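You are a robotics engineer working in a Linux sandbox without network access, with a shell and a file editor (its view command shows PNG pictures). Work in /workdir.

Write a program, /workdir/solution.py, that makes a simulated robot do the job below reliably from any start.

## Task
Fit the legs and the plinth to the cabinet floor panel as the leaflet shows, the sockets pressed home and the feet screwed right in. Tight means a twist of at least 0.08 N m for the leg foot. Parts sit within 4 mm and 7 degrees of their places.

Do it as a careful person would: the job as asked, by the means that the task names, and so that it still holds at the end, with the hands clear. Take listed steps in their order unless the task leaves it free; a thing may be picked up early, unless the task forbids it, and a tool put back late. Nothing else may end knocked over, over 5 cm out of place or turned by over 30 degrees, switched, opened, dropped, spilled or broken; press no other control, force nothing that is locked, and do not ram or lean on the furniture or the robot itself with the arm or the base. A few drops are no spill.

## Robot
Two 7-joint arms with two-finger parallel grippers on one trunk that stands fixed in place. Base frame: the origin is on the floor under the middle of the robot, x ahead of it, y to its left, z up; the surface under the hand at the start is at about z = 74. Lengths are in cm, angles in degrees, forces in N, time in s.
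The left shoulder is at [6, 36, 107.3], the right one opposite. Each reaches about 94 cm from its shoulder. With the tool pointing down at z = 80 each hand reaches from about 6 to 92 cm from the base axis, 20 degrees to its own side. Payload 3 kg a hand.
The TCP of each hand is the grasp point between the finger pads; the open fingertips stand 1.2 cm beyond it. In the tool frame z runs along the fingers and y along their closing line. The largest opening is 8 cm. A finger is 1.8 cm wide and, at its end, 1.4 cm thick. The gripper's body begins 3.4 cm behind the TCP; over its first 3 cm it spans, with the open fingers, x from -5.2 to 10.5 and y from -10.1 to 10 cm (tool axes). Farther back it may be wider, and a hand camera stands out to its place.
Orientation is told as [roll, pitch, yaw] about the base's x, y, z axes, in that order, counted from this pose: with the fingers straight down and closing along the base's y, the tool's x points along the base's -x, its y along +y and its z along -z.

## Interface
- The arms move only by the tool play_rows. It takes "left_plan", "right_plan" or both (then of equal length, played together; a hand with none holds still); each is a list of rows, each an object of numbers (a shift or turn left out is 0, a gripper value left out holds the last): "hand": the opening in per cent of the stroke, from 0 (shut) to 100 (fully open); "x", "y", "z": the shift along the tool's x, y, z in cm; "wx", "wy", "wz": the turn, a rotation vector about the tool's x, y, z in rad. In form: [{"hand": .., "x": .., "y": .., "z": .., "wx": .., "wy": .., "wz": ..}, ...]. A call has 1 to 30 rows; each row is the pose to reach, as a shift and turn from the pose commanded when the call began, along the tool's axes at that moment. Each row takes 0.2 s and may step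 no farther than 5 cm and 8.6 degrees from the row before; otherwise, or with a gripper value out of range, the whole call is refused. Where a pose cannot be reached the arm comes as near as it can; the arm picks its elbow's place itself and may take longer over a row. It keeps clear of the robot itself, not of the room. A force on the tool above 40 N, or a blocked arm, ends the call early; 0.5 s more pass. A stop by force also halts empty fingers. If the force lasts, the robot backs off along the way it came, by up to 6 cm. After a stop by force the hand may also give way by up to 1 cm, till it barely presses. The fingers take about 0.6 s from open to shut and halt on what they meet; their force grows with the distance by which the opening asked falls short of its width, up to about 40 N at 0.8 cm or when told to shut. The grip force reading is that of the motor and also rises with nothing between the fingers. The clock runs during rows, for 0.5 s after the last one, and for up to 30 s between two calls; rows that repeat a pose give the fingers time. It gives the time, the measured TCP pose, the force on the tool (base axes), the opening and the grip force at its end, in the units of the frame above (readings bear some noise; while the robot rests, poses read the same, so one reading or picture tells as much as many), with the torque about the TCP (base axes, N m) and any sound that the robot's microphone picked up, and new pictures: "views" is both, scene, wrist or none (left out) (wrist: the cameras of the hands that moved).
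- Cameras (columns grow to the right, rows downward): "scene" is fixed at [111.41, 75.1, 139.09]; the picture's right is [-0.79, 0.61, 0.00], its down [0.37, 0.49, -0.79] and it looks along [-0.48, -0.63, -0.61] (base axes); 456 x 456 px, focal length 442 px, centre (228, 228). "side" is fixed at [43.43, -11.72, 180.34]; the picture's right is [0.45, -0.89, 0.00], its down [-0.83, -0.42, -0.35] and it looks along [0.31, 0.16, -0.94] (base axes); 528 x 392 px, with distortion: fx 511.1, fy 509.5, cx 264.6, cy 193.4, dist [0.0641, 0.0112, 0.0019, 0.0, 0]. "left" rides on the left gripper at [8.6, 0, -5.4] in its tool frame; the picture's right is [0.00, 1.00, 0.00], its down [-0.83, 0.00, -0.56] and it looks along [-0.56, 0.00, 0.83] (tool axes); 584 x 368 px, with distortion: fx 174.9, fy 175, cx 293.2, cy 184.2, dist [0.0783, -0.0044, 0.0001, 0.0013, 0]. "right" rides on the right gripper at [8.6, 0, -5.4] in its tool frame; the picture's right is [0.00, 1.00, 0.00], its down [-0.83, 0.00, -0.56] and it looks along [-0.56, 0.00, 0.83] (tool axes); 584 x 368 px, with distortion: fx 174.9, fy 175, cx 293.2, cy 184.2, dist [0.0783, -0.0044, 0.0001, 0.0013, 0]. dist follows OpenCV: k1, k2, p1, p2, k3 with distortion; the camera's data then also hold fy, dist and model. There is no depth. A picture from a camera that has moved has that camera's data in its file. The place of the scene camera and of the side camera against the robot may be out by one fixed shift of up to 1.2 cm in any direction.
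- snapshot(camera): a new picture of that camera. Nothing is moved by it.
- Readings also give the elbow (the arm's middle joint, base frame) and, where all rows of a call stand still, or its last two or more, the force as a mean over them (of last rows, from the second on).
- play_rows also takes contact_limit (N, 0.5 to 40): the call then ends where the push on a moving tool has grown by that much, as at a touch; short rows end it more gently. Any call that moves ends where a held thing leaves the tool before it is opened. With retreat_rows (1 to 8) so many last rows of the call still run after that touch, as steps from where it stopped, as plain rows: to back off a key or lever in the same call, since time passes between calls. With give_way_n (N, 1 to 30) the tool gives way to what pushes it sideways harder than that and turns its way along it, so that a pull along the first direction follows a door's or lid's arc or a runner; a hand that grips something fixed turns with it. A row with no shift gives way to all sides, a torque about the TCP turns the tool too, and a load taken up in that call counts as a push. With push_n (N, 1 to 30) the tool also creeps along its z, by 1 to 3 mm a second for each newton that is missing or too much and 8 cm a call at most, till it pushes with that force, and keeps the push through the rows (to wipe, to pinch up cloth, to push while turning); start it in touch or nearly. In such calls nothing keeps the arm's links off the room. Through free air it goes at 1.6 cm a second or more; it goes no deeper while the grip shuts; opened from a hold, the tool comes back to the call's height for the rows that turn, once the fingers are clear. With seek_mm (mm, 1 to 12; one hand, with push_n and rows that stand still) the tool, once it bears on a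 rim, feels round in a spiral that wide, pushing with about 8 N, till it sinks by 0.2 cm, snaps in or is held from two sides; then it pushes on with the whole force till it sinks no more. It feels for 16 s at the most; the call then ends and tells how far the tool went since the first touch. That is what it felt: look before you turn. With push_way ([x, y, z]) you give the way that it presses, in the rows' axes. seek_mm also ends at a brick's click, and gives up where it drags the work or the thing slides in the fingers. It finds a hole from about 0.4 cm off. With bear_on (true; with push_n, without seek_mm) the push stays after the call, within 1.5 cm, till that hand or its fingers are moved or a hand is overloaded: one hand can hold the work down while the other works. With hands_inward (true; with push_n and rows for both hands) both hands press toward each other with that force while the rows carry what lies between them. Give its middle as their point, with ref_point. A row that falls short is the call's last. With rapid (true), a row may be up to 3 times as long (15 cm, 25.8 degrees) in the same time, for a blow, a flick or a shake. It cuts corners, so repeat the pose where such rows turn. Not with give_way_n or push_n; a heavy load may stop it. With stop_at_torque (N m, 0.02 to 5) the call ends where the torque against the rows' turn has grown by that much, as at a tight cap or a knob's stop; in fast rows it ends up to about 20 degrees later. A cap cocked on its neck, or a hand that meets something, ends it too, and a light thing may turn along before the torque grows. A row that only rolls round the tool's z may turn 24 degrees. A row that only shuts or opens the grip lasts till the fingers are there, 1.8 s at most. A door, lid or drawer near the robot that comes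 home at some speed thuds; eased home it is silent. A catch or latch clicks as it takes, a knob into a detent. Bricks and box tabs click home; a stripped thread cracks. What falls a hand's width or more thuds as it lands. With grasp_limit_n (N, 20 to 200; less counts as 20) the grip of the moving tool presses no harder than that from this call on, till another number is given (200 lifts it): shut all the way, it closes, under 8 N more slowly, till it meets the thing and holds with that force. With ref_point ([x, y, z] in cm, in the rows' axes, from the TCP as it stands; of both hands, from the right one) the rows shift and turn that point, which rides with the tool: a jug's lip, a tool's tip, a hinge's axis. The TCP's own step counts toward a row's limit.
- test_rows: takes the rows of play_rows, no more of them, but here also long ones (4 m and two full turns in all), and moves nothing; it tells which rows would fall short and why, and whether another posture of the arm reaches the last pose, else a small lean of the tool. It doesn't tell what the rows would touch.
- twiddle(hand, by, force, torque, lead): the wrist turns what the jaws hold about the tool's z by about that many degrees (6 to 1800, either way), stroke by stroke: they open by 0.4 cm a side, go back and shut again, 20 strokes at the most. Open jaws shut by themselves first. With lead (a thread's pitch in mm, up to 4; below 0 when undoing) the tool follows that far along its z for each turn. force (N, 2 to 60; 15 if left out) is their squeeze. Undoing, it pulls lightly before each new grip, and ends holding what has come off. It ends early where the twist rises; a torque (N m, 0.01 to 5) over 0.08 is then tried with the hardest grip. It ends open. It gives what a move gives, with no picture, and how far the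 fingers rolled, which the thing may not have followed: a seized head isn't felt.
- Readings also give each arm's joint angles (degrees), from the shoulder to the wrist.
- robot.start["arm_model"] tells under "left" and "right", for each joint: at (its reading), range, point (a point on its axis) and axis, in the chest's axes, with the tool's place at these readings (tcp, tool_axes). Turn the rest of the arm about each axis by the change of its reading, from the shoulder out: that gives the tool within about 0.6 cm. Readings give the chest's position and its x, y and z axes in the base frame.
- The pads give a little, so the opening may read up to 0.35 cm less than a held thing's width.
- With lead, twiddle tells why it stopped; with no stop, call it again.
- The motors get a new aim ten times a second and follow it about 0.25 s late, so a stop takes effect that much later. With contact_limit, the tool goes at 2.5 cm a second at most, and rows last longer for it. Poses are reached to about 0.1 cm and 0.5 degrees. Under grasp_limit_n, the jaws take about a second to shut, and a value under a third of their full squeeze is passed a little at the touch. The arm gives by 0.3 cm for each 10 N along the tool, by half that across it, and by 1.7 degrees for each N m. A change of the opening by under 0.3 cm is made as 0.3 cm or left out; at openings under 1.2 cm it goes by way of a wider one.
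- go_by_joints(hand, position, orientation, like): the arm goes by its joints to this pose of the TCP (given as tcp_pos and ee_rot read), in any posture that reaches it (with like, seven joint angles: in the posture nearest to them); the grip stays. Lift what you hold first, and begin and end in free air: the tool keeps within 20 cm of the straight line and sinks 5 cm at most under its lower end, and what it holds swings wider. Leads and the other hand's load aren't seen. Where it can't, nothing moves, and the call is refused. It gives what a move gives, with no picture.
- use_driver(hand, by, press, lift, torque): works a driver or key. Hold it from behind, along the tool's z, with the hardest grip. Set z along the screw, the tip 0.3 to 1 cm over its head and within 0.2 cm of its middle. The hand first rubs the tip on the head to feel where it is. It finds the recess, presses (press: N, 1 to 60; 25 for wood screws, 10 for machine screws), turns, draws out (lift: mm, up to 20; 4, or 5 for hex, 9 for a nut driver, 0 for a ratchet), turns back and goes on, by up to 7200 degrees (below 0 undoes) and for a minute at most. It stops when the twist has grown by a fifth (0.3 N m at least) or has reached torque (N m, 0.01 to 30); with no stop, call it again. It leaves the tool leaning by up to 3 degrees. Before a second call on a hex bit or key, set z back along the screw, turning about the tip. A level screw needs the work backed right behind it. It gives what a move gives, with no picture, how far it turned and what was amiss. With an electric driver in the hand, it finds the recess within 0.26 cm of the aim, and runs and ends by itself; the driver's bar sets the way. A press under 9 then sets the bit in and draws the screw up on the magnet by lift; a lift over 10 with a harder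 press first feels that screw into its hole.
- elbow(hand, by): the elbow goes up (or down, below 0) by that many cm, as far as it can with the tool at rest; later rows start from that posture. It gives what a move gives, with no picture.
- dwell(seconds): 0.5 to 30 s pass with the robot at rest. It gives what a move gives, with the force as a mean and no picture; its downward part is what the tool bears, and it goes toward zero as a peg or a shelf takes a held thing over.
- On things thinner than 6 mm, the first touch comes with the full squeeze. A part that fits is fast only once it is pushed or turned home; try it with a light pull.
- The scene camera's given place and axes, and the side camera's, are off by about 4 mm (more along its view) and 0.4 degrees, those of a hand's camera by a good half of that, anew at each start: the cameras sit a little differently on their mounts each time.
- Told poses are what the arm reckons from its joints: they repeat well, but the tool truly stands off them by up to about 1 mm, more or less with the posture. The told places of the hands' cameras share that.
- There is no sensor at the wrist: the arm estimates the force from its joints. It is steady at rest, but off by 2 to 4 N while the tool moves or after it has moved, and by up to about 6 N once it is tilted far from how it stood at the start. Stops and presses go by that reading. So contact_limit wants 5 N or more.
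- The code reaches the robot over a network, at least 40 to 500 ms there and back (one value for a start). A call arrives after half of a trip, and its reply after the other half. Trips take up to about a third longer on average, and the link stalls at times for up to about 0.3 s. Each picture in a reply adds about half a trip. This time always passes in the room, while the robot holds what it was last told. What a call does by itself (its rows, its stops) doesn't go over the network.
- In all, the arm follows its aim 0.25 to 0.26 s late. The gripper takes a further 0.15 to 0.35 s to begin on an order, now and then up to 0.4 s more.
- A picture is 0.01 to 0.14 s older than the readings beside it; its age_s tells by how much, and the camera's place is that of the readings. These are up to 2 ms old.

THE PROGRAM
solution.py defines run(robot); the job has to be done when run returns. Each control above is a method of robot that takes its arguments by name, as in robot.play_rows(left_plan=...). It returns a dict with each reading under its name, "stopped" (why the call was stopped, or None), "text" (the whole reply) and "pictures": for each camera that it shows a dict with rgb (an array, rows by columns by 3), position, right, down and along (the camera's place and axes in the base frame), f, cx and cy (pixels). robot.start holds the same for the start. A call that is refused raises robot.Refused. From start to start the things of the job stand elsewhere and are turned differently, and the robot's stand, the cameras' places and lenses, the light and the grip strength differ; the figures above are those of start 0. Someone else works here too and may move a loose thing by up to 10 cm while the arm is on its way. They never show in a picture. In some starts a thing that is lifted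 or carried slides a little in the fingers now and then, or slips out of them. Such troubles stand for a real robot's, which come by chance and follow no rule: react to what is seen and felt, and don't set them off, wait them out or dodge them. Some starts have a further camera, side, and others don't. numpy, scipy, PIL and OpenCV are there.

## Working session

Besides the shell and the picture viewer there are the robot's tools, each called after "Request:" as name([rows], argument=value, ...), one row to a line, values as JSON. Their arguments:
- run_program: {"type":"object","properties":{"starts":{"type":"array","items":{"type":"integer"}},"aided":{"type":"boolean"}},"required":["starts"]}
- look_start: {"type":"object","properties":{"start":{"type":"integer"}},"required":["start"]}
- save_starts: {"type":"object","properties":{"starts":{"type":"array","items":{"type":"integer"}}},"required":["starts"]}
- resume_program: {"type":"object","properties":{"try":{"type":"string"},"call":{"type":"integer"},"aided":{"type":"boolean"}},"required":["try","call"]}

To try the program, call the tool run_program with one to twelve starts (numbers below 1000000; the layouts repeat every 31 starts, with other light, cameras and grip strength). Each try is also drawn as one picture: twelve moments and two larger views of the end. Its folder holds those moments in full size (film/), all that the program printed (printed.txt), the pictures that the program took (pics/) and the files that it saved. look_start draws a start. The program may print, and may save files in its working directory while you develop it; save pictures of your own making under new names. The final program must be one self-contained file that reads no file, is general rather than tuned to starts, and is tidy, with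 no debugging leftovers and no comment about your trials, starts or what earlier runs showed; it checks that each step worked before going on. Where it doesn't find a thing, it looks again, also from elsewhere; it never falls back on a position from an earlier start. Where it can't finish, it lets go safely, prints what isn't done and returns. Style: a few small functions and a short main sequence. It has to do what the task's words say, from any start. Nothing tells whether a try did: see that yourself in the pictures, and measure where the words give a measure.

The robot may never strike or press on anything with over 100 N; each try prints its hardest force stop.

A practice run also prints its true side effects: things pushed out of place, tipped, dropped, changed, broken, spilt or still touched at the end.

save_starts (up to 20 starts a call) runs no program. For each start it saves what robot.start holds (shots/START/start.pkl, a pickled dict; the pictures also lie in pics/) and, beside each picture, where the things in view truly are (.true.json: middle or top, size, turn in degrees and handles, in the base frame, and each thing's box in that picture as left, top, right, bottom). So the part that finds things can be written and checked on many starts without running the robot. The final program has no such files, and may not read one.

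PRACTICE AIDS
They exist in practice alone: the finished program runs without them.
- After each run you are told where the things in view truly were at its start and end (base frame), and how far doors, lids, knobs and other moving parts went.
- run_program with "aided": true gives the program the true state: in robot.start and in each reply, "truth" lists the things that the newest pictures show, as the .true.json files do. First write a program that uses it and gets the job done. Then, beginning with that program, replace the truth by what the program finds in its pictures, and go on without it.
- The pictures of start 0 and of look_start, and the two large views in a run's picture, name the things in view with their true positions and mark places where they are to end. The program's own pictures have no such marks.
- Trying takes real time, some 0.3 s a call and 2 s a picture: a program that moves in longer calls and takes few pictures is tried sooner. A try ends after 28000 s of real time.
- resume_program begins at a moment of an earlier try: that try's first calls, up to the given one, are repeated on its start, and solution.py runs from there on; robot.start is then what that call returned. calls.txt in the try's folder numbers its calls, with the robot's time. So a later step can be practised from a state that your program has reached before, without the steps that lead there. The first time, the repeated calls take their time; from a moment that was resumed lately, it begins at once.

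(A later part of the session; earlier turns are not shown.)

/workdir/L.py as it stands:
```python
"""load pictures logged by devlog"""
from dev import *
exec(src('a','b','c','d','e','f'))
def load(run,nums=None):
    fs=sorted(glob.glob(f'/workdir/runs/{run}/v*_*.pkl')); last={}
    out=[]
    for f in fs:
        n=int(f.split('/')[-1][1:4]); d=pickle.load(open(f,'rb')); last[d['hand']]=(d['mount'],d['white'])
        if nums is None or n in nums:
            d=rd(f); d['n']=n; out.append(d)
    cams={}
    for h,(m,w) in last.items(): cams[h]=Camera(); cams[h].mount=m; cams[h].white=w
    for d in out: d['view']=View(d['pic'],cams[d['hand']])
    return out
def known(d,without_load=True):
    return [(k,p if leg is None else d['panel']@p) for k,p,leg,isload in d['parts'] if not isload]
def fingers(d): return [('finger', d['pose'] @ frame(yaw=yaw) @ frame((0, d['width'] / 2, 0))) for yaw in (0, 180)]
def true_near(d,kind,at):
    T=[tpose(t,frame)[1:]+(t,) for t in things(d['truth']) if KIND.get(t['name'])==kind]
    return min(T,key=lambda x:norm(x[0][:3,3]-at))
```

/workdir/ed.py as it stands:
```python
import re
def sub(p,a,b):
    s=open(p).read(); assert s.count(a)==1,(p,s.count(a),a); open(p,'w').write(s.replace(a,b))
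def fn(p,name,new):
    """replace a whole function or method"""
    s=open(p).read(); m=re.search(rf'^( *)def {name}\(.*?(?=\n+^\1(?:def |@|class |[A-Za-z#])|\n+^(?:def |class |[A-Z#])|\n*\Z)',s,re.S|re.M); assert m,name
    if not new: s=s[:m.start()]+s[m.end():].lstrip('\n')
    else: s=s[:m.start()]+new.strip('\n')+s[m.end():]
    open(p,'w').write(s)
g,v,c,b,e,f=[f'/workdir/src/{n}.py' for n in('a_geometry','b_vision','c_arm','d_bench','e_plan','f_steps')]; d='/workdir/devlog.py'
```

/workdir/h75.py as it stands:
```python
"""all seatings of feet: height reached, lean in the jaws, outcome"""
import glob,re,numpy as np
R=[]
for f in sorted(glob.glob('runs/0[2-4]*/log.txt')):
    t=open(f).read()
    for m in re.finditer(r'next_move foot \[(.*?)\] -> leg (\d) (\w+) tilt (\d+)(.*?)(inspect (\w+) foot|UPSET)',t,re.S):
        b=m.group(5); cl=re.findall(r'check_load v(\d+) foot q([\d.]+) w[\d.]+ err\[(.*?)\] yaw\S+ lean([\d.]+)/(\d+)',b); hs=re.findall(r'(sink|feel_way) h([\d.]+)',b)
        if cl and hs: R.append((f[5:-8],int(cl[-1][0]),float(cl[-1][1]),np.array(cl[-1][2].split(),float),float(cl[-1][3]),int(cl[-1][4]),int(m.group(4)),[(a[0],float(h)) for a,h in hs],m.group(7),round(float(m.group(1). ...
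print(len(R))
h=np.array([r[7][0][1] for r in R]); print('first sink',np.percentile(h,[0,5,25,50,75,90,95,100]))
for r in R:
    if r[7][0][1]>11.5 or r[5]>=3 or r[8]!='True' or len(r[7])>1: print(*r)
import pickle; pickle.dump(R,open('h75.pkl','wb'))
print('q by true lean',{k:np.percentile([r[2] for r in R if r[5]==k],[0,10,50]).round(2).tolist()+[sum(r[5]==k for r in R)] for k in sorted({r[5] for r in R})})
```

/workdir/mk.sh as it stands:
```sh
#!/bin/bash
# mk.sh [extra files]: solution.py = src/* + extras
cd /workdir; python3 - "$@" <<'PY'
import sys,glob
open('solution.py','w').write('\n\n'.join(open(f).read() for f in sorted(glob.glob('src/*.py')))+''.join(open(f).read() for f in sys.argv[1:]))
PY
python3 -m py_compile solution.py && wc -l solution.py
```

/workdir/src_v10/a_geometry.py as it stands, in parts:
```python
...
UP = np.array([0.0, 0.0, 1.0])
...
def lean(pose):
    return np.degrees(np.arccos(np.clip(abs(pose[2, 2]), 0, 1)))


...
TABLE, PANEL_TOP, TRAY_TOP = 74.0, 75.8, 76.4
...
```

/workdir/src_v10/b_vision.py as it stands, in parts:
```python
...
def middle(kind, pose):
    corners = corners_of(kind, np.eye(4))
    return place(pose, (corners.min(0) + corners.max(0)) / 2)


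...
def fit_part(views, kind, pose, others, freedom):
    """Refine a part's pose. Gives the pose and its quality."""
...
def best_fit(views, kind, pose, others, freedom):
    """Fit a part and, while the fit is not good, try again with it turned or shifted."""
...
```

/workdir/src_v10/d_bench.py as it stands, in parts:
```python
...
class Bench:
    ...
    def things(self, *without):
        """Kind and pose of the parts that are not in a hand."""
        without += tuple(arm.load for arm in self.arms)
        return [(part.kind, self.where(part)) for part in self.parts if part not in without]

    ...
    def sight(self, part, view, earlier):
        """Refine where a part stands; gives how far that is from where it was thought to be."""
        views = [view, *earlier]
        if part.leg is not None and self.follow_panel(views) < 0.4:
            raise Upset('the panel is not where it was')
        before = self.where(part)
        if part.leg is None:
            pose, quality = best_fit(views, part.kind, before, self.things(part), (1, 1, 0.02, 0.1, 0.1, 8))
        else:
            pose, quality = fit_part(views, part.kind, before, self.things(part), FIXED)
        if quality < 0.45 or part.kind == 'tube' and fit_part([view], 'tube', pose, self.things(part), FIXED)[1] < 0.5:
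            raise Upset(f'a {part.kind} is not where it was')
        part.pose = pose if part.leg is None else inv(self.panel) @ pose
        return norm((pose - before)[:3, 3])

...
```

```bash
cd /workdir; grep -h -B4 "seat_foot" runs/052_*/log.txt | grep -E "check_load|sink|seat_foot|feel_way" | cut -c1-210; cat nm.sh; ./nm.sh 052 | cut -c1-220
```

```text
550s #327 check_load v84 foot q0.78 w5.27 err[ 0.1  -0.05 -0.01] yaw-0.0 lean0.2/0
554s #330 sink h11.36 off[0.02 0.  ]
557s #331 seat_foot True h11.35 tube[74.7 16.8 82. ]y-88t0 clip[75.6 16.8 79.1]y-87t0 socket[74.7 16.8 76.5]y-88t0 foot[74.8 16.8 88.9]y-61t0
584s #348 check_load v88 foot q0.76 w5.25 err[ 0.08 -0.14  0.02] yaw0.0 lean0.2/0
589s #351 sink h11.38 off[ 0.08 -0.  ]
591s #352 seat_foot True h11.36 tube[75.4 -0.7 82. ]y-148t1 clip[76.2 -0.7 79.1]y-88t0 socket[75.3 -0.8 76.6]y92t0 foot[75.5 -0.6 88.9]y-73t1
613s #368 check_load v92 foot q0.94 w5.29 err[ 0.23  0.02 -0.04] yaw0.0 lean0.1/0
618s #371 sink h11.36 off[0.02 0.06]
621s #372 seat_foot True h11.33 tube[57.5 16.2 82. ]y-89t0 socket[57.5 16.2 76.5]y-88t0 foot[57.6 16.3 88.9]y-87t1
651s #392 sink h11.83 off[0.05 0.12]
654s #393 seat_foot True h11.66 tube[58.2 -1.3 82. ]y-87t2 socket[58.1 -1.4 76.5]y-88t0 foot[58.4 -1.  89.3]y-23t9
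601s #340 check_load v84 foot q0.67 w5.27 err[-0.17  0.01  0.08] yaw0.0 lean0.2/0
606s #343 sink h11.43 off[0.02 0.01]
609s #344 seat_foot True h11.39 tube[74.  16.9 82. ]y-86t1 clip[74.9 17.  79.1]y-86t0 socket[74.  16.9 76.5]y-86t0 foot[74.1 16.9 88.9]y-54t1
635s #360 check_load v88 foot q0.52 w5.2 err[-0.03 -0.09  0.03] yaw-0.0 lean0.2/0
640s #363 sink h11.37 off[ 0.03 -0.01]
642s #364 seat_foot True h11.37 tube[75.2 -0.6 82. ]y-27t1 clip[76.1 -0.6 79.1]y-86t0 socket[75.1 -0.7 76.6]y94t0 foot[75.3 -0.6 88.9]y-68t1
666s #380 check_load v92 foot q0.67 w5.22 err[ 0.07 -0.09 -0.01] yaw-0.0 lean0.3/1
672s #383 sink h11.40 off[-0.    0.01]
674s #384 seat_foot True h11.39 tube[56.8 15.8 82. ]y-26t0 socket[56.8 15.7 76.5]y-86t0 foot[56.8 15.8 88.9]y-55t0
705s #404 sink h11.40 off[-0.06  0.02]
708s #405 seat_foot True h11.30 tube[58.  -1.7 82. ]y-26t0 socket[57.9 -1.8 76.6]y-86t0 foot[58.  -1.7 88.9]y-36t0
582s #316 check_load v80 foot q0.86 w5.26 err[-0.11  0.02  0.  ] yaw-0.0 lean0.2/0
587s #319 sink h11.46 off[0.07 0.02]
589s #320 seat_foot True h11.45 tube[76.1 18.3 82. ]y-89t1 clip[76.9 18.3 79.1]y-89t0 socket[76.  18.3 76.5]y-90t0 foot[76.1 18.3 88.9]y-58t0
618s #337 check_load v84 foot q0.80 w5.26 err[-0.11  0.09  0.  ] yaw0.0 lean0.0/1
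623s #340 sink h11.45 off[-0.03  0.01]
626s #341 seat_foot True h11.44 tube[76.   0.8 82. ]y-90t0 clip[76.8  0.7 79.1]y-90t0 socket[76.   0.7 76.6]y90t0 foot[76.   0.8 88.9]y-60t0
650s #357 check_load v88 foot q0.84 w5.26 err[ 0.02 -0.06 -0.01] yaw-0.0 lean0.4/1
655s #360 sink h11.37 off[-0.    0.07]
658s #361 seat_foot True h11.35 tube[58.9 18.4 82. ]y-30t0 socket[58.8 18.4 76.5]y-90t0 foot[58.9 18.5 88.9]y-48t1
686s #377 check_load v92 foot q0.67 w5.22 err[-0.07  0.01 -0.08] yaw0.0 lean0.2/5
691s #380 sink h11.40 off[0.13 0.08]
694s #381 seat_foot True h11.32 tube[58.9  0.8 82. ]y-90t2 socket[58.8  0.7 76.5]y-90t0 foot[59.1  0.9 89. ]y18t2
577s #348 check_load v84 foot q0.90 w5.24 err[-0.04  0.05  0.04] yaw0.0 lean0.3/1
582s #351 sink h11.40 off[ 0.03 -0.03]
584s #352 seat_foot True h11.39 tube[76.2 22.2 82. ]y-89t0 clip[77.1 22.3 79.1]y-88t0 socket[76.2 22.3 76.5]y-89t0 foot[76.2 22.2 88.9]y-72t0
612s #369 check_load v88 foot q0.70 w5.22 err[0.01 0.   0.01] yaw0.0 lean0.4/1
617s #372 sink h11.42 off[-0.03 -0.02]
620s #373 seat_foot True h11.40 tube[76.6  4.7 82. ]y-89t0 clip[77.4  4.7 79.1]y-89t0 foot[76.6  4.7 88.9]y-71t0 socket[76.5  4.7 76.5]y91t0
641s #389 check_load v92 foot q0.85 w5.22 err[ 0.04 -0.1   0.03] yaw0.0 lean0.1/0
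646s #392 sink h11.39 off[-0.05 -0.02]
648s #393 seat_foot True h11.39 tube[59.  21.9 82. ]y-89t0 foot[59.  21.9 88.9]y-76t0 socket[59.  21.9 76.5]y-89t0
696s #414 feel_way h11.93
702s #418 seat_foot False h11.96 tube[59.5  4.8 82.1]y-21t3 socket[59.4  4.6 76.6]y-88t1 foot[59.7  5.1 89. ]y-154t3
710s #425 sink h11.41 off[-0.1   0.03]
713s #426 seat_foot True h11.40 tube[59.6  4.3 82. ]y-28t1 socket[59.6  4.3 76.6]y-88t1 foot[59.6  4.4 89. ]y-162t1
530s #338 check_load v84 foot q0.81 w5.25 err[-0.01  0.05  0.02] yaw-0.0 lean0.3/0
534s #341 sink h11.40 off[ 0.11 -0.06]
536s #342 seat_foot True h11.39 tube[75.3 20.  82. ]y-89t1 clip[76.  20.1 79.1]y-89t0 socket[75.2 20.  76.5]y-89t0 foot[75.4 20.  88.9]y-78t1
561s #359 check_load v88 foot q0.85 w5.29 err[ 0.05  0.04 -0.01] yaw-0.0 lean0.1/1
565s #362 sink h11.36 off[ 0.03 -0.02]
567s #363 seat_foot True h11.34 tube[75.5  2.5 82. ]y-148t0 clip[76.3  2.5 79.1]y-89t0 socket[75.4  2.5 76.5]y91t0 foot[75.5  2.5 88.9]y-95t0
590s #379 check_load v92 foot q0.74 w5.28 err[-0.05  0.03 -0.  ] yaw-0.0 lean0.2/1
594s #382 sink h11.38 off[ 0.08 -0.01]
597s #383 seat_foot True h11.37 tube[58.  19.9 82. ]y-29t1 socket[57.9 19.8 76.5]y-89t0 foot[58.1 19.9 88.9]y-65t1
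619s #399 check_load v96 foot q0.82 w5.2 err[-0.02  0.08 -0.1 ] yaw0.0 lean0.1/2
624s #402 sink h11.31 off[0.05 0.  ]
626s #403 seat_foot True h11.25 tube[58.2  2.3 82. ]y-89t1 socket[58.2  2.3 76.5]y-89t0 foot[58.3  2.4 88.9]y154t1
559s #338 check_load v84 foot q0.65 w5.28 err[-0.09  0.03  0.08] yaw-0.0 lean0.4/1
564s #341 sink h11.46 off[-0.02 -0.04]
566s #342 seat_foot True h11.45 tube[76.1 20.6 82. ]y-89t1 clip[76.9 20.5 79.1]y-90t0 socket[76.  20.5 76.6]y-89t0 foot[76.2 20.6 88.9]y-57t1
592s #359 check_load v88 foot q0.81 w5.24 err[0.   0.01 0.12] yaw0.0 lean0.3/0
596s #362 sink h11.41 off[-0.03 -0.03]
599s #363 seat_foot True h11.40 tube[76.3  3.1 82. ]y-89t1 clip[77.1  3.  79.1]y-90t0 socket[76.2  3.  76.5]y91t0 foot[76.4  3.1 88.9]y-88t1
623s #379 check_load v92 foot q0.45 w5.24 err[ 0.1  -0.02  0.02] yaw0.0 lean0.1/0
628s #382 sink h11.35 off[0.1  0.01]
631s #383 seat_foot True h11.34 tube[58.8 20.4 82. ]y-89t1 socket[58.8 20.3 76.5]y-89t0 foot[58.9 20.5 88.9]y-59t1
654s #399 check_load v96 foot q0.53 w5.2 err[0.16 0.01 0.04] yaw0.0 lean0.1/1
658s #402 sink h11.50 off[0.09 0.11]
661s #403 seat_foot True h11.48 tube[59.   2.8 82. ]y-90t1 socket[58.9  2.8 76.5]y-89t0 foot[59.1  2.8 88.9]y112t1
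#!/bin/bash
# nm.sh batch : near misses
for r in runs/$1*; do grep -E "UPSET|CRASH|check_load.*q0\.[0-4]|sits.*q0\.[0-4]|follow_panel.*q0\.[0-5]|poking|feel_way|turning_move|above 40|inspect False" $r/log.txt | sed -E 's/ +/ /g; s/^[0-9]+s //' | cut -c1-130 | sed "s/^/${r:14} /"; done
507 #388 check_load v96 foot q0.32 w5.23 err[ 0.14 -0.13 -0.05] yaw0.0 lean0.3/6
507 #409 sits v99 foot 0 q0.48 err[-0.02 -0.16 -0. ] yaw-0.0 lean0.0/1
507 #442 sits v107 foot 3 q0.48 err[ 0.06 0.03 -0. ] yaw0.0 lean0.0/0
514 #400 check_load v96 foot q0.47 w5.26 err[-0. -0.01 -0.08] yaw-0.0 lean0.1/5
528 #414 feel_way h11.93
529 #407 sits v97 foot 3 q0.48 err[ 0.07 0.04 -0. ] yaw0.0 lean0.0/0
530 #379 check_load v92 foot q0.45 w5.24 err[ 0.1 -0.02 0.02] yaw0.0 lean0.1/0
```

```bash
cd /workdir && export OMP_NUM_THREADS=1 && cat > h78.py <<'EOF'
"""lean of a standing foot before the pick, with more freedom"""
from L import *
import multiprocessing as mp
R=pickle.load(open('h75.pkl','rb')); R=[r for r in R if r[0]>'027' and r[0]!='043_start500' and r[9]<74.6]
def job(r):
    n=r[1]; ds=load(r[0],range(n-5,n))
    app=[d for d in ds if d['tag']=='approach']
    if not app: return
    last=app[-1]
    T,t=true_near(last,'foot',last['pose'][:3,3]-8*UP)
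    mine=min([p for k,p,leg,l in last['parts'] if k=='foot' and leg is None],key=lambda p:norm(middle('foot',p)-t['centre']))
    app=[d for d in app if norm((d['pose'][:3,3]-t['centre'])[:2])<6 and d['hand']==last['hand']]
    if not app: return
    others=[x for x in known(last) if x[1] is not mine]
    out=[]
    for fr,z in ((8,.02),(20,.02),(20,.1)):
        p=mine
        for d in app: p,q=fit_part([d['view']],'foot',p,others,(1,1,z,fr,fr,8))
        out.append((round(float(q),2),np.degrees(p[:2,2]).round(1),round(float(lean(p)),1),(middle('foot',p)-t['centre']).round(2)))
    return r[0],r[1],r[6],t['tilt'],r[5],r[9],out
with mp.Pool(2) as p: O=[o for o in p.map(job,R,4) if o]
for o in O:
    if o[5]<74.15: print(*o[:6],*[f'| {b} {c} {l} {e}' for b,c,l,e in o[6]])
for k in range(3):
    S=[o[6][k] for o in O if 74.2<=o[5]]
    print(k,len(S),'lean',np.percentile([s[2] for s in S],[50,90,97,100]),'xy',np.percentile([norm(s[3][:2]) for s in S],[50,90,100]))
EOF
python h75.py > /dev/null; python h78.py | cut -c1-200
```

```text
027_start314 112 0 0 2 74.0 | 0.93 [2.1 2. ] 2.9 [0.   0.03 0.05] | 0.93 [2.5 2.1] 3.3 [-0.    0.02  0.05] | 0.93 [2.3 2. ] 3.1 [-0.    0.02  0.05]
027_start316 82 14 0 1 74.0 | 0.97 [-0.5  0.7] 0.8 [0.04 0.02 0.05] | 0.97 [-0.7  0.8] 1.1 [0.05 0.01 0.05] | 0.97 [-0.6  0.9] 1.1 [0.04 0.   0.06]
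027_start316 87 14 4 5 74.0 | 0.96 [-1.2 -3.3] 3.5 [ 0.02  0.04 -0.05] | 0.99 [-1.6 -3.5] 3.9 [ 0.03  0.04 -0.05] | 0.99 [-1.6 -3.2] 3.5 [ 0.02  0.02 -0.03]
027_start321 82 14 5 5 74.0 | 0.72 [0.1 0.5] 0.5 [-0.02 -0.03 -0.05] | 0.6 [-0.2  2. ] 2.0 [-0.02 -0.05 -0.06] | 0.75 [-0.6  2.3] 2.4 [-0.01 -0.06 -0.05]
027_start325 82 14 4 3 74.0 | 0.95 [-0.1 -3.2] 3.2 [ 0.05  0.03 -0.05] | 0.95 [-0.2 -3.7] 3.7 [ 0.05  0.03 -0.05] | 0.98 [-0.1 -3.4] 3.4 [ 0.05  0.02 -0.04]
028_start328 101 14 5 5 74.0 | 0.92 [-0.2 -4.5] 4.5 [ 0.1   0.06 -0.05] | 0.92 [ 0.6 -5.5] 5.6 [ 0.09  0.08 -0.05] | 0.95 [ 0.4 -5.1] 5.1 [ 0.09  0.06 -0.03]
028_start330 102 14 4 5 74.0 | 0.8 [-0.4  0.1] 0.4 [ 0.06 -0.06 -0.05] | 0.88 [-2.3  4.9] 5.5 [ 0.1  -0.12 -0.05] | 0.88 [-2.4  5. ] 5.6 [ 0.1  -0.12 -0.04]
028_start334 80 14 0 1 74.0 | 1.0 [-0.1  0.8] 0.8 [-0.01  0.03  0.05] | 1.0 [0.  0.8] 0.8 [-0.01  0.03  0.05] | 1.0 [0.1 1.1] 1.1 [-0.01  0.    0.07]
031_start377 104 0 0 0 74.0 | 0.87 [0.8 1.8] 2.0 [-0.1   0.03  0.05] | 0.87 [0.9 2.8] 2.9 [-0.1   0.02  0.05] | 0.87 [1.  2.8] 3.0 [-0.11  0.02  0.05]
031_start381 88 14 4 5 74.0 | 0.87 [-0.1 -4. ] 4.0 [-0.06 -0.01 -0.05] | 0.9 [-0.3 -4.9] 4.9 [-0.05  0.   -0.05] | 0.97 [-0.1 -4.5] 4.5 [-0.06 -0.02 -0.02]
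031_start386 88 14 4 3 74.0 | 0.94 [ 0.7 -2.2] 2.3 [ 0.03  0.08 -0.05] | 0.94 [ 0.9 -2.5] 2.7 [ 0.03  0.08 -0.05] | 0.94 [ 0.7 -2.6] 2.7 [ 0.03  0.08 -0.05]
031_start389 88 14 5 5 74.0 | 0.93 [-0.  -3.2] 3.2 [ 0.1  -0.07 -0.05] | 0.93 [ 0.  -3.7] 3.7 [ 0.1  -0.05 -0.05] | 0.93 [ 0.1 -3.6] 3.6 [ 0.1  -0.07 -0.03]
034_start375 122 14 1 1 74.0 | 1.0 [-0.3 -1.1] 1.1 [-0.04 -0.03 -0.05] | 1.0 [-0.2 -1.1] 1.1 [-0.04 -0.03 -0.05] | 0.97 [-0.2 -0.9] 0.9 [-0.04 -0.04 -0.03]
034_start378 166 14 0 1 74.0 | 0.93 [-0.3  0.8] 0.9 [ 0.03 -0.08  0.05] | 0.9 [-0.2  0.9] 0.9 [ 0.02 -0.08  0.05] | 0.9 [-0.2  1.1] 1.1 [ 0.02 -0.1   0.07]
034_start378 170 14 4 4 74.0 | 0.86 [-1.  -3.7] 3.9 [ 0.03 -0.   -0.05] | 0.82 [-1.2 -4.2] 4.3 [ 0.03  0.01 -0.05] | 0.86 [-1.2 -4. ] 4.1 [ 0.03 -0.01 -0.03]
034_start383 162 14 5 5 74.0 | 0.84 [ 0.7 -5.6] 5.7 [-0.02 -0.03 -0.05] | 0.84 [ 1.3 -6.6] 6.8 [-0.04 -0.02 -0.05] | 0.84 [ 1.5 -6.2] 6.4 [-0.03 -0.05 -0.02]
035_start406 89 14 1 1 74.0 | 0.9 [ 0.2 -1.6] 1.6 [-0.14 -0.01 -0.05] | 0.9 [ 0.5 -1.8] 1.9 [-0.14 -0.01 -0.05] | 0.93 [ 0.5 -1.6] 1.6 [-0.15 -0.03 -0.03]
035_start409 85 14 0 0 74.0 | 0.96 [0.1 0.6] 0.6 [ 0.11 -0.04  0.05] | 0.96 [0.3 0.4] 0.5 [ 0.11 -0.03  0.05] | 0.97 [0.5 0.6] 0.8 [ 0.1  -0.05  0.06]
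035_start409 89 14 4 4 74.0 | 0.97 [-1.1 -3.5] 3.7 [ 0.06  0.04 -0.05] | 0.97 [-1.3 -3.9] 4.1 [ 0.06  0.04 -0.05] | 0.97 [-1.2 -3.6] 3.8 [ 0.05  0.02 -0.03]
035_start413 84 0 2 3 74.0 | 0.97 [-0.1 -1.2] 1.2 [-0.05 -0.   -0.05] | 0.97 [-0.5 -1.2] 1.3 [-0.05 -0.01 -0.05] | 0.97 [-0.3 -1.6] 1.6 [-0.06  0.01 -0.03]
038_start421 143 14 5 5 74.0 | 0.88 [ 0.2 -5.3] 5.3 [ 0.04  0.04 -0.05] | 0.85 [ 0.4 -6.2] 6.2 [ 0.03  0.06 -0.05] | 0.88 [ 0.4 -5.9] 5.9 [ 0.03  0.03 -0.03]
038_start432 96 14 4 5 74.0 | 0.93 [-0.9 -3.5] 3.6 [-0.1  -0.02 -0.05] | 0.93 [-1.2 -4.1] 4.3 [-0.1  -0.02 -0.05] | 0.93 [-1.2 -3.7] 3.9 [-0.1  -0.04 -0.03]
044_start500 92 14 2 2 74.0 | 1.0 [ 0.3 -0.7] 0.8 [ 0.06 -0.01 -0.05] | 0.96 [ 0.5 -0.9] 1.1 [ 0.05 -0.   -0.05] | 0.96 [ 0.5 -0.8] 0.9 [ 0.05 -0.02 -0.03]
044_start506 92 0 2 2 74.0 | 0.93 [-0.2 -0.8] 0.8 [-0.11  0.02 -0.05] | 0.93 [-0.5 -1.1] 1.2 [-0.11  0.02 -0.05] | 0.97 [-0.6 -1.3] 1.4 [-0.11  0.04 -0.03]
044_start507 96 14 5 6 74.0 | 0.99 [ 0.6 -4. ] 4.1 [ 0.03 -0.07 -0.05] | 0.99 [ 1.1 -4.7] 4.8 [ 0.02 -0.06 -0.05] | 0.99 [ 1.2 -4.3] 4.5 [ 0.02 -0.09 -0.02]
044_start509 92 14 0 1 74.0 | 0.93 [1.2 0.4] 1.2 [-0.05  0.1   0.05] | 0.93 [1.2 0.5] 1.3 [-0.04  0.1   0.05] | 0.93 [1.2 0.5] 1.3 [-0.04  0.1   0.05]
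045_start510 98 0 4 4 74.0 | 1.0 [-0.3 -3.4] 3.4 [ 0.06  0.09 -0.05] | 1.0 [-0.1 -4.7] 4.7 [ 0.06  0.1  -0.05] | 0.99 [-0.7 -4. ] 4.1 [ 0.06  0.08 -0.03]
045_start511 96 14 4 3 74.0 | 0.96 [ 0.4 -3.5] 3.5 [-0.05  0.08 -0.05] | 0.93 [ 0.5 -4.2] 4.2 [-0.05  0.09 -0.05] | 0.96 [ 0.5 -4. ] 4.0 [-0.05  0.07 -0.03]
045_start513 97 0 5 5 74.0 | 0.95 [-0.5 -1.8] 1.8 [ 0.12 -0.09 -0.05] | 0.89 [-0.8 -3.2] 3.3 [ 0.13 -0.07 -0.05] | 0.89 [-0.7 -3. ] 3.1 [ 0.12 -0.07 -0.04]
045_start514 114 14 5 5 74.0 | 0.83 [-0.3 -4.7] 4.7 [-0.05  0.06 -0.05] | 0.87 [-0.3 -5.7] 5.7 [-0.05  0.07 -0.05] | 0.9 [ 0.1 -5.1] 5.1 [-0.06  0.03 -0.02]
046_start516 114 14 4 3 74.0 | 0.93 [ 0.3 -3.5] 3.5 [ 0.11 -0.08 -0.05] | 0.92 [ 0.5 -3.9] 3.9 [ 0.1  -0.07 -0.05] | 0.92 [ 0.7 -3.5] 3.6 [ 0.1  -0.1  -0.02]
046_start520 96 14 0 0 74.0 | 0.95 [-0.4  0.6] 0.7 [ 0.02 -0.04  0.05] | 0.99 [-0.4  0.7] 0.8 [ 0.02 -0.04  0.05] | 0.99 [-0.2  0.9] 0.9 [ 0.02 -0.07  0.07]
047_start525 96 14 4 5 74.0 | 0.93 [-0.3 -4. ] 4.0 [-0.12  0.07 -0.05] | 0.9 [-0.3 -5.1] 5.1 [-0.12  0.09 -0.05] | 0.9 [-0.5 -4.8] 4.8 [-0.12  0.07 -0.03]
047_start526 96 14 5 5 74.0 | 0.92 [ 0.6 -3.9] 3.9 [-0.02  0.04 -0.05] | 0.92 [ 0.8 -4.6] 4.7 [-0.03  0.05 -0.05] | 0.95 [ 0.9 -4.2] 4.3 [-0.03  0.02 -0.03]
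0 187 lean [1.1 1.9 2.4 4.1] xy [0.08 0.15 0.21]
1 187 lean [1.5  2.6  2.94 5.4 ] xy [0.08 0.15 0.21]
2 187 lean [1.5  2.44 2.84 5.3 ] xy [0.08 0.15 0.21]
```

```bash
cd /workdir && python - <<'EOF'
from ed import *
sub(b,'''            pose, quality = best_fit(views, part.kind, before, self.things(part), (1, 1, 0.02, 0.1, 0.1, 8))
''','''            tilt = 14 if part.kind == 'foot' and before[2, 3] < TABLE + 0.1 else 0.1  # it may lean on a tray's edge
            pose, quality = best_fit(views, part.kind, before, self.things(part), (1, 1, 0.02, tilt, tilt, 8))
''')
EOF
./mk.sh devlog.py; awk 'length>120' src/*.py
```

```text
1783 solution.py
```

Request:
run_program(starts=[507,514,513,321,330,525], aided=true)

```text
start 507: the program ran to its end; ended at 1244 s after 484 calls; force stops 1, the hardest at 40 N; side effects: none; picture: runs/053_start507/film.png
truly, at the start (base frame, cm): cabinet floor panel middle [73.4, 7.1, 74.9], turned -89.0 degrees; leg tube middle [84.7, -12.8, 80.2], turned -90.0 degrees; leg tube middle [84.7, -18.8, 80.2], turned -90.0 degrees; leg tube middle [84.6, -24.8, 80.2], turned -90.0 degrees; leg tube middle [84.6, -30.8, 80.2], turned -90.0 degrees; plinth clip middle [81.3, 38.8, 77.1], turned -90.0 degrees; plinth clip middle [81.2, 29.8, 77.1], turned -90.0 degrees; plinth middle [73.9, 46.0, 83.6], turned 0.0 degrees; leg socket middle [64.4, 38.9, 77.1], turned -90.0 degrees; leg foot middle [66.2, -16.6, 76.1], turned -90.0 degrees; leg socket middle [64.4, 29.9, 77.1], turned -90.0 degrees; leg foot middle [74.3, -34.6, 75.8], turned 35.0 degrees; leg socket middle [72.4, 38.9, 77.1], turned -90.0 degrees; leg foot middle [75.2, -16.7, 76.1], turned -90.0 degrees; leg socket middle [72.4, 29.9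, 77.1], turned -90.0 degrees; leg foot middle [75.1, -26.7, 76.1], turned -90.0 degrees
truly, at the end (base frame, cm): cabinet floor panel middle [67.7, 7.4, 74.9], turned -89.0 degrees; leg tube middle [57.8, 16.0, 82.0], turned -91.0 degrees; leg tube middle [58.2, -1.6, 82.0], turned -91.0 degrees; leg tube middle [75.3, -1.3, 82.0], turned -149.0 degrees; leg tube middle [75.0, 16.3, 82.0], turned -91.0 degrees; plinth clip middle [75.8, 16.3, 79.1], turned -89.0 degrees; plinth clip middle [76.1, -1.3, 79.1], turned -89.0 degrees; plinth middle [79.4, 7.6, 83.0], turned -89.0 degrees; leg socket middle [75.0, 16.3, 76.5], turned -89.0 degrees; leg foot middle [75.0, 16.3, 87.4], turned -62.0 degrees; leg socket middle [58.2, -1.6, 76.6], turned -89.0 degrees; leg foot middle [58.2, -1.7, 87.4], turned 152.0 degrees; leg socket middle [75.4, -1.3, 76.6], turned 91.0 degrees; leg foot middle [75.3, -1.3, 87.4], turned -76.0 degrees; leg socket middle [57.8, 16.0, 76.6], turned -89.0 degrees; leg foot middle [57.8, 16.0, 87.4], turned -93.0 degrees
The legs and the plinth are fitted.

start 514: the program ran to its end; ended at 1446 s after 567 calls; force stops 0; side effects: none; picture: runs/053_start514/film.png
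truly, at the start (base frame, cm): cabinet floor panel middle [71.3, 7.1, 74.9], turned -87.0 degrees; leg tube middle [81.9, -11.7, 80.2], turned -89.0 degrees; leg tube middle [82.1, -17.7, 80.2], turned -89.0 degrees; leg tube middle [82.2, -23.7, 80.2], turned -89.0 degrees; leg tube middle [82.3, -29.7, 80.2], turned -89.0 degrees; plinth clip middle [84.3, 40.9, 77.1], turned -89.0 degrees; plinth clip middle [84.6, 31.9, 77.1], turned -88.0 degrees; plinth middle [76.8, 47.8, 83.6], turned 2.0 degrees; leg socket middle [67.4, 40.5, 77.1], turned -88.0 degrees; leg foot middle [63.5, -16.0, 76.1], turned -89.0 degrees; leg socket middle [67.7, 31.5, 77.1], turned -88.0 degrees; leg foot middle [69.5, -33.8, 75.8], turned 18.0 degrees; leg socket middle [75.4, 40.7, 77.1], turned -88.0 degrees; leg foot middle [72.5, -15.9, 76.1], turned -89.0 degrees; leg socket middle [75.7, 31.7, 77.1], turned -88.0 degrees; leg foot middle [72.7, -25.9, 76.1], turned -89.0 degrees
truly, at the end (base frame, cm): cabinet floor panel middle [67.0, 7.6, 74.9], turned -86.0 degrees; leg tube middle [58.0, -1.9, 82.0], turned -29.0 degrees; leg tube middle [56.7, 15.7, 82.0], turned -88.0 degrees; leg tube middle [73.9, 16.8, 82.0], turned -87.0 degrees; leg tube middle [75.0, -0.7, 82.0], turned -87.0 degrees; plinth clip middle [74.7, 16.9, 79.1], turned -86.0 degrees; plinth clip middle [75.8, -0.7, 79.1], turned -86.0 degrees; plinth middle [78.7, 8.3, 83.1], turned -86.0 degrees; leg socket middle [73.9, 16.8, 76.5], turned -86.0 degrees; leg foot middle [73.9, 16.8, 87.4], turned -55.0 degrees; leg socket middle [57.9, -1.9, 76.6], turned -86.0 degrees; leg foot middle [58.1, -1.9, 87.4], turned -41.0 degrees; leg socket middle [75.1, -0.7, 76.5], turned 94.0 degrees; leg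 foot middle [75.0, -0.7, 87.4], turned -70.0 degrees; leg socket middle [56.7, 15.7, 76.6], turned -86.0 degrees; leg foot middle [56.8, 15.7, 87.4], turned -73.0 degrees
Trouble: the right hand did not get there: stopped in row 12 (right hand): the held thing left the tool.
The legs and the plinth are fitted.

start 513: the program ran to its end; ended at 1306 s after 494 calls; force stops 0; side effects: none; picture: runs/053_start513/film.png
truly, at the start (base frame, cm): cabinet floor panel middle [71.2, 8.1, 74.9], turned -88.0 degrees; leg tube middle [85.6, -13.1, 80.2], turned -94.0 degrees; leg tube middle [85.2, -19.0, 80.2], turned -94.0 degrees; leg tube middle [84.8, -25.0, 80.2], turned -94.0 degrees; leg tube middle [84.4, -31.0, 80.2], turned -94.0 degrees; plinth clip middle [81.8, 40.3, 77.1], turned -82.0 degrees; plinth clip middle [83.0, 31.4, 77.1], turned -82.0 degrees; plinth middle [73.5, 46.3, 83.6], turned 8.0 degrees; leg socket middle [65.1, 38.0, 77.1], turned -82.0 degrees; leg foot middle [66.8, -15.9, 76.1], turned -94.0 degrees; leg socket middle [66.3, 29.1, 77.1], turned -82.0 degrees; leg foot middle [64.8, -33.7, 75.8], turned 8.0 degrees; leg socket middle [73.0, 39.1, 77.1], turned -82.0 degrees; leg foot middle [75.8, -16.4, 76.1], turned -94.0 degrees; leg socket middle [74.2, 30.2, 77.1], turned -82.0 degrees; leg foot middle [75.2, -26.4, 76.1], turned -94.0 degrees
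truly, at the end (base frame, cm): cabinet floor panel middle [67.4, 8.5, 74.9], turned -86.0 degrees; leg tube middle [58.3, -0.9, 82.0], turned -89.0 degrees; leg tube middle [57.1, 16.6, 82.0], turned -88.0 degrees; leg tube middle [75.4, 0.2, 82.0], turned -146.0 degrees; leg tube middle [74.2, 17.8, 82.0], turned -86.0 degrees; plinth clip middle [75.0, 17.8, 79.1], turned -86.0 degrees; plinth clip middle [76.2, 0.2, 79.1], turned -86.0 degrees; plinth middle [79.1, 9.3, 83.0], turned -86.0 degrees; leg socket middle [74.3, 17.8, 76.5], turned -86.0 degrees; leg foot middle [74.2, 17.8, 87.4], turned -57.0 degrees; leg socket middle [58.3, -0.9, 76.6], turned -86.0 degrees; leg foot middle [58.3, -0.9, 87.4], turned -50.0 degrees; leg socket middle [75.4, 0.2, 76.5], turned 94.0 degrees; leg foot middle [75.4, 0.2, 87.4], turned -74.0 degrees; leg socket middle [57.1, 16.6, 76.6], turned -86.0 degrees; leg foot middle [57.1, 16.7, 87.4], turned -59.0 degrees
The legs and the plinth are fitted.

start 321: the program ran to its end; ended at 1293 s after 516 calls; force stops 0; side effects: none; picture: runs/053_start321/film.png
truly, at the start (base frame, cm): cabinet floor panel middle [73.4, 7.1, 74.9], turned -89.0 degrees; leg tube middle [84.7, -12.8, 80.2], turned -90.0 degrees; leg tube middle [84.7, -18.8, 80.2], turned -90.0 degrees; leg tube middle [84.6, -24.8, 80.2], turned -90.0 degrees; leg tube middle [84.6, -30.8, 80.2], turned -90.0 degrees; plinth clip middle [81.3, 38.8, 77.1], turned -90.0 degrees; plinth clip middle [81.2, 29.8, 77.1], turned -90.0 degrees; plinth middle [73.9, 46.0, 83.6], turned 0.0 degrees; leg socket middle [64.4, 38.9, 77.1], turned -90.0 degrees; leg foot middle [66.2, -16.6, 76.1], turned -90.0 degrees; leg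 socket middle [64.4, 29.9, 77.1], turned -90.0 degrees; leg foot middle [74.3, -34.6, 75.8], turned 35.0 degrees; leg socket middle [72.4, 38.9, 77.1], turned -90.0 degrees; leg foot middle [75.2, -16.7, 76.1], turned -90.0 degrees; leg socket middle [72.4, 29.9, 77.1], turned -90.0 degrees; leg foot middle [75.1, -26.7, 76.1], turned -90.0 degrees
truly, at the end (base frame, cm): cabinet floor panel middle [67.3, 7.7, 74.9], turned -87.0 degrees; leg tube middle [58.0, -1.5, 82.0], turned -90.0 degrees; leg tube middle [57.1, 16.0, 82.0], turned -88.0 degrees; leg tube middle [75.2, -0.7, 82.0], turned -88.0 degrees; leg tube middle [74.3, 16.8, 82.0], turned -87.0 degrees; plinth clip middle [75.1, 16.9, 79.1], turned -87.0 degrees; plinth clip middle [76.0, -0.7, 79.1], turned -85.0 degrees; plinth middle [79.0, 8.3, 83.0], turned -87.0 degrees; leg socket middle [74.3, 16.8, 76.6], turned -87.0 degrees; leg foot middle [74.3, 16.8, 87.4], turned -46.0 degrees; leg socket middle [58.0, -1.6, 76.6], turned -87.0 degrees; leg foot middle [58.0, -1.5, 87.4], turned -26.0 degrees; leg socket middle [75.2, -0.7, 76.5], turned 93.0 degrees; leg foot middle [75.2, -0.7, 87.4], turned -74.0 degrees; leg socket middle [57.2, 16.0, 76.6], turned -87.0 degrees; leg foot middle [57.1, 16.0, 87.4], turned -87.0 degrees
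The legs and the plinth are fitted.

start 330: the program ran to its end; ended at 1695 s after 621 calls; force stops 0; side effects: none; picture: runs/053_start330/film.png
truly, at the start (base frame, cm): cabinet floor panel middle [72.5, 10.4, 74.9], turned -84.0 degrees; leg tube middle [83.2, -11.4, 80.2], turned -89.0 degrees; leg tube middle [83.4, -17.4, 80.2], turned -89.0 degrees; leg tube middle [83.5, -23.4, 80.2], turned -89.0 degrees; leg tube middle [83.6, -29.4, 80.2], turned -89.0 degrees; plinth clip middle [81.9, 43.0, 77.1], turned -87.0 degrees; plinth clip middle [82.4, 34.0, 77.1], turned -87.0 degrees; plinth middle [74.2, 49.7, 83.6], turned 3.0 degrees; leg socket middle [65.1, 42.2, 77.1], turned -87.0 degrees; leg foot middle [64.8, -15.8, 76.1], turned -89.0 degrees; leg socket middle [65.5, 33.2, 77.1], turned -87.0 degrees; leg foot middle [75.2, -34.3, 75.8], turned -155.0 degrees; leg socket middle [73.1, 42.6, 77.1], turned -87.0 degrees; leg foot middle [73.8, -15.6, 76.1], turned -89.0 degrees; leg socket middle [73.5, 33.6, 77.1], turned -87.0 degrees; leg foot middle [74.0, -25.6, 76.1], turned -89.0 degrees
truly, at the end (base frame, cm): cabinet floor panel middle [68.1, 10.8, 74.9], turned -83.0 degrees; leg tube middle [59.5, 0.9, 82.0], turned -86.0 degrees; leg tube middle [57.4, 18.4, 82.0], turned -145.0 degrees; leg tube middle [74.4, 20.4, 82.0], turned -83.0 degrees; leg tube middle [76.5, 2.9, 82.0], turned -83.0 degrees; plinth clip middle [75.2, 20.5, 79.1], turned -83.0 degrees; plinth clip middle [77.3, 3.0, 79.1], turned -83.0 degrees; plinth middle [79.7, 12.2, 83.1], turned -83.0 degrees; leg socket middle [74.5, 20.4, 76.5], turned -83.0 degrees; leg foot middle [74.4, 20.4, 87.4], turned -50.0 degrees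; leg socket middle [59.5, 0.9, 76.6], turned -83.0 degrees; leg foot middle [59.4, 0.9, 87.4], turned -115.0 degrees; leg socket middle [76.5, 2.9, 76.6], turned 97.0 degrees; leg foot middle [76.5, 2.9, 87.4], turned -84.0 degrees; leg socket middle [57.4, 18.4, 76.5], turned -83.0 degrees; leg foot middle [57.4, 18.4, 87.4], turned -81.0 degrees
Trouble: the left hand did not get there: stopped in row 20 (left hand): the held thing left the tool.
Trouble: the jaws did not close on a foot as they should.
The legs and the plinth are fitted.

start 525: the program ran to its end; ended at 1213 s after 472 calls; force stops 0; side effects: none; picture: runs/053_start525/film.png
truly, at the start (base frame, cm): cabinet floor panel middle [72.4, 15.2, 74.9], turned -99.0 degrees; leg tube middle [84.8, -6.7, 80.2], turned -90.0 degrees; leg tube middle [84.7, -12.7, 80.2], turned -90.0 degrees; leg tube middle [84.7, -18.7, 80.2], turned -90.0 degrees; leg tube middle [84.6, -24.7, 80.2], turned -90.0 degrees; plinth clip middle [84.0, 47.2, 77.1], turned -89.0 degrees; plinth clip middle [84.1, 38.2, 77.1], turned -89.0 degrees; plinth middle [76.6, 54.2, 83.6], turned 1.0 degrees; leg socket middle [67.2, 47.1, 77.1], turned -89.0 degrees; leg foot middle [66.3, -10.5, 76.1], turned -90.0 degrees; leg socket middle [67.2, 38.1, 77.1], turned -89.0 degrees; leg foot middle [64.8, -28.7, 75.8], turned -17.0 degrees; leg socket middle [75.2, 47.1, 77.1], turned -89.0 degrees; leg foot middle [75.3, -10.6, 76.1], turned -90.0 degrees; leg socket middle [75.2, 38.1, 77.1], turned -89.0 degrees; leg foot middle [75.2, -20.6, 76.1], turned -90.0 degrees
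truly, at the end (base frame, cm): cabinet floor panel middle [68.9, 15.7, 74.9], turned -99.0 degrees; leg tube middle [57.9, 8.5, 82.0], turned -41.0 degrees; leg tube middle [74.9, 5.9, 82.0], turned -101.0 degrees; leg tube middle [60.7, 25.9, 82.0], turned -41.0 degrees; leg tube middle [77.7, 23.2, 82.0], turned -98.0 degrees; plinth clip middle [78.6, 23.1, 79.1], turned -97.0 degrees; plinth clip middle [75.7, 5.8, 79.1], turned -98.0 degrees; plinth middle [80.6, 13.9, 83.0], turned -100.0 degrees; leg socket middle [77.6, 23.2, 76.5], turned -99.0 degrees; leg foot middle [77.7, 23.2, 87.4], turned -67.0 degrees; leg socket middle [60.7, 25.9, 76.6], turned -99.0 degrees; leg foot middle [57.9, 8.5, 87.4], turned -69.0 degrees; leg socket middle [74.9, 5.9, 76.5], turned 81.0 degrees; leg foot middle [60.7, 25.9, 87.4], turned -56.0 degrees; leg socket middle [57.9, 8.5, 76.6], turned -99.0 degrees; leg foot middle [74.9, 5.9, 87.4], turned -67.0 degrees
The legs and the plinth are fitted.
```

```bash
cd /workdir; for r in runs/053_*; do echo $r; grep -A16 "next_move foot.* 74\. *\]" $r/log.txt | grep -E "next_move|sight|check_load|sink|seat_foot|feel_way|UPSET" | cut -c1-200 | head -7; done;  ./nm.sh 053 | cut -c1-220
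```

```text
runs/053_start321
683s #414 next_move foot [ 74.34 -34.76  74.  ] -> leg 3 right tilt 14 cost 1.3
688s #417 sight v98 moved 0.16 err[-0.05 -0.15 -0.05] yaw0.0 lean3.4/5
691s #419 sight v99 moved 0.17 err[-0.04 -0.03 -0.05] yaw-0.0 lean5.3/5
701s #425 check_load v100 foot q0.61 w5.21 err[ 0.07 -0.07 -0.05] yaw-0.0 lean0.3/1
706s #428 sink h11.30 off[0.06 0.01]
708s #429 seat_foot True h11.29 tube[58.1 -1.5 82. ]y-87t1 socket[58.  -1.6 76.5]y-87t0 foot[58.1 -1.4 88.9]y-22t1
723s #437 sight v102 moved 0.05 err[0.03 0.12 0.06] yaw0.0 lean0.0/0
runs/053_start330
877s #440 next_move foot [ 75.27 -34.33  74.  ] -> leg 3 right tilt 14 cost 1.3
883s #443 sight v112 moved 0.08 err[ 0.06 -0.04 -0.05] yaw0.0 lean2.9/4
886s #445 sight v113 moved 0.03 err[ 0.08 -0.02 -0.05] yaw0.0 lean3.3/4
893s #448 UPSET the jaws did not close on a foot as they should pick <- fit_parts <- fit_parts <- assemble
1047s #517 next_move foot [ 73.58 -40.09  74.  ] -> leg 3 right tilt 0 cost 0.0
1060s #522 sight v138 moved 0.03 err[0.1  0.04 0.05] yaw-0.0 lean1.7/0
1063s #524 sight v139 moved 0.08 err[0.07 0.02 0.05] yaw-0.0 lean2.9/0
runs/053_start507
636s #380 next_move foot [ 74.21 -34.65  74.  ] -> leg 3 right tilt 14 cost 1.3
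642s #383 sight v94 moved 0.08 err[ 0.    0.04 -0.05] yaw-0.0 lean0.2/5
644s #385 sight v95 moved 0.09 err[-0.03 -0.   -0.04] yaw0.0 lean1.8/5
657s #392 check_load v96 foot q0.53 w5.23 err[ 0.02 -0.15 -0.09] yaw-0.0 lean0.2/7
664s #396 sink h11.53 off[ 0.06 -0.04]
666s #397 seat_foot True h11.36 tube[58.4 -1.6 82. ]y-88t2 socket[58.3 -1.7 76.6]y-88t0 foot[58.5 -1.3 89. ]y155t2
680s #406 sight v98 moved 0.10 err[ 0.1   0.02 -0.1 ] yaw0.0 lean0.0/0
runs/053_start513
702s #393 next_move foot [ 64.85 -33.91  74.  ] -> leg 3 right tilt 14 cost 1.3
707s #396 sight v94 moved 0.13 err[ 0.04 -0.17 -0.05] yaw-0.0 lean2.9/5
710s #398 sight v95 moved 0.14 err[ 0.05 -0.09 -0.05] yaw-0.0 lean5.1/5
721s #404 check_load v96 foot q0.67 w5.23 err[ 0.03 -0.09  0.05] yaw-0.0 lean0.5/1
726s #407 sink h11.36 off[-0.02  0.07]
729s #408 seat_foot True h11.34 tube[58.3 -0.9 82. ]y-87t0 socket[58.3 -1.  76.5]y-86t0 foot[58.3 -0.9 88.9]y-47t0
744s #416 sight v98 moved 0.08 err[-0.    0.02 -0.07] yaw0.0 lean0.0/0
runs/053_start514
855s #479 next_move foot [ 69.45 -33.85  74.  ] -> leg 3 right tilt 14 cost 1.3
860s #482 sight v115 moved 0.13 err[-0.07 -0.03 -0.05] yaw0.0 lean3.4/5
862s #484 sight v116 moved 0.18 err[-0.07  0.08 -0.05] yaw-0.0 lean5.8/5
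873s #490 check_load v117 foot q0.63 w5.24 err[ 0.02  0.02 -0.01] yaw0.0 lean0.5/1
878s #493 sink h11.43 off[0.06 0.05]
881s #494 seat_foot True h11.42 tube[58.  -1.9 82. ]y-26t0 socket[57.9 -1.9 76.5]y-86t0 foot[58.  -1.8 89. ]y-40t1
894s #502 sight v119 moved 0.11 err[-0.04  0.09 -0.1 ] yaw0.0 lean0.0/0
runs/053_start525
618s #374 next_move foot [ 64.67 -28.64  74.  ] -> leg 3 right tilt 14 cost 1.3
623s #377 sight v94 moved 0.04 err[-0.15 -0.02 -0.05] yaw0.0 lean1.6/4
625s #379 sight v95 moved 0.12 err[-0.1   0.   -0.05] yaw-0.0 lean3.7/4
637s #385 check_load v96 foot q0.81 w5.21 err[ 0.05  0.01 -0.02] yaw-0.0 lean0.3/1
642s #388 sink h11.38 off[ 0.1 -0.1]
645s #389 seat_foot True h11.35 tube[58.1  8.4 82. ]y-38t0 foot[58.1  8.4 89. ]y-66t0 socket[58.1  8.4 76.5]y-98t0
658s #398 sight v98 moved 0.04 err[ 0.06  0.09 -0.01] yaw0.0 lean0.0/0
321 #325 poking_move left -12.0 lean 30 slack 2.9 roll -24 at [78.92 3. 79.8 ]
330 #127 UPSET the left hand did not get there: stopped in row 20 (left hand): the held thing left the tool must_go <- travel
330 #448 UPSET the jaws did not close on a foot as they should pick <- fit_parts <- fit_parts <- assemble
514 #266 UPSET the right hand did not get there: stopped in row 12 (right hand): the held thing left the tool must_go <- travel
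```

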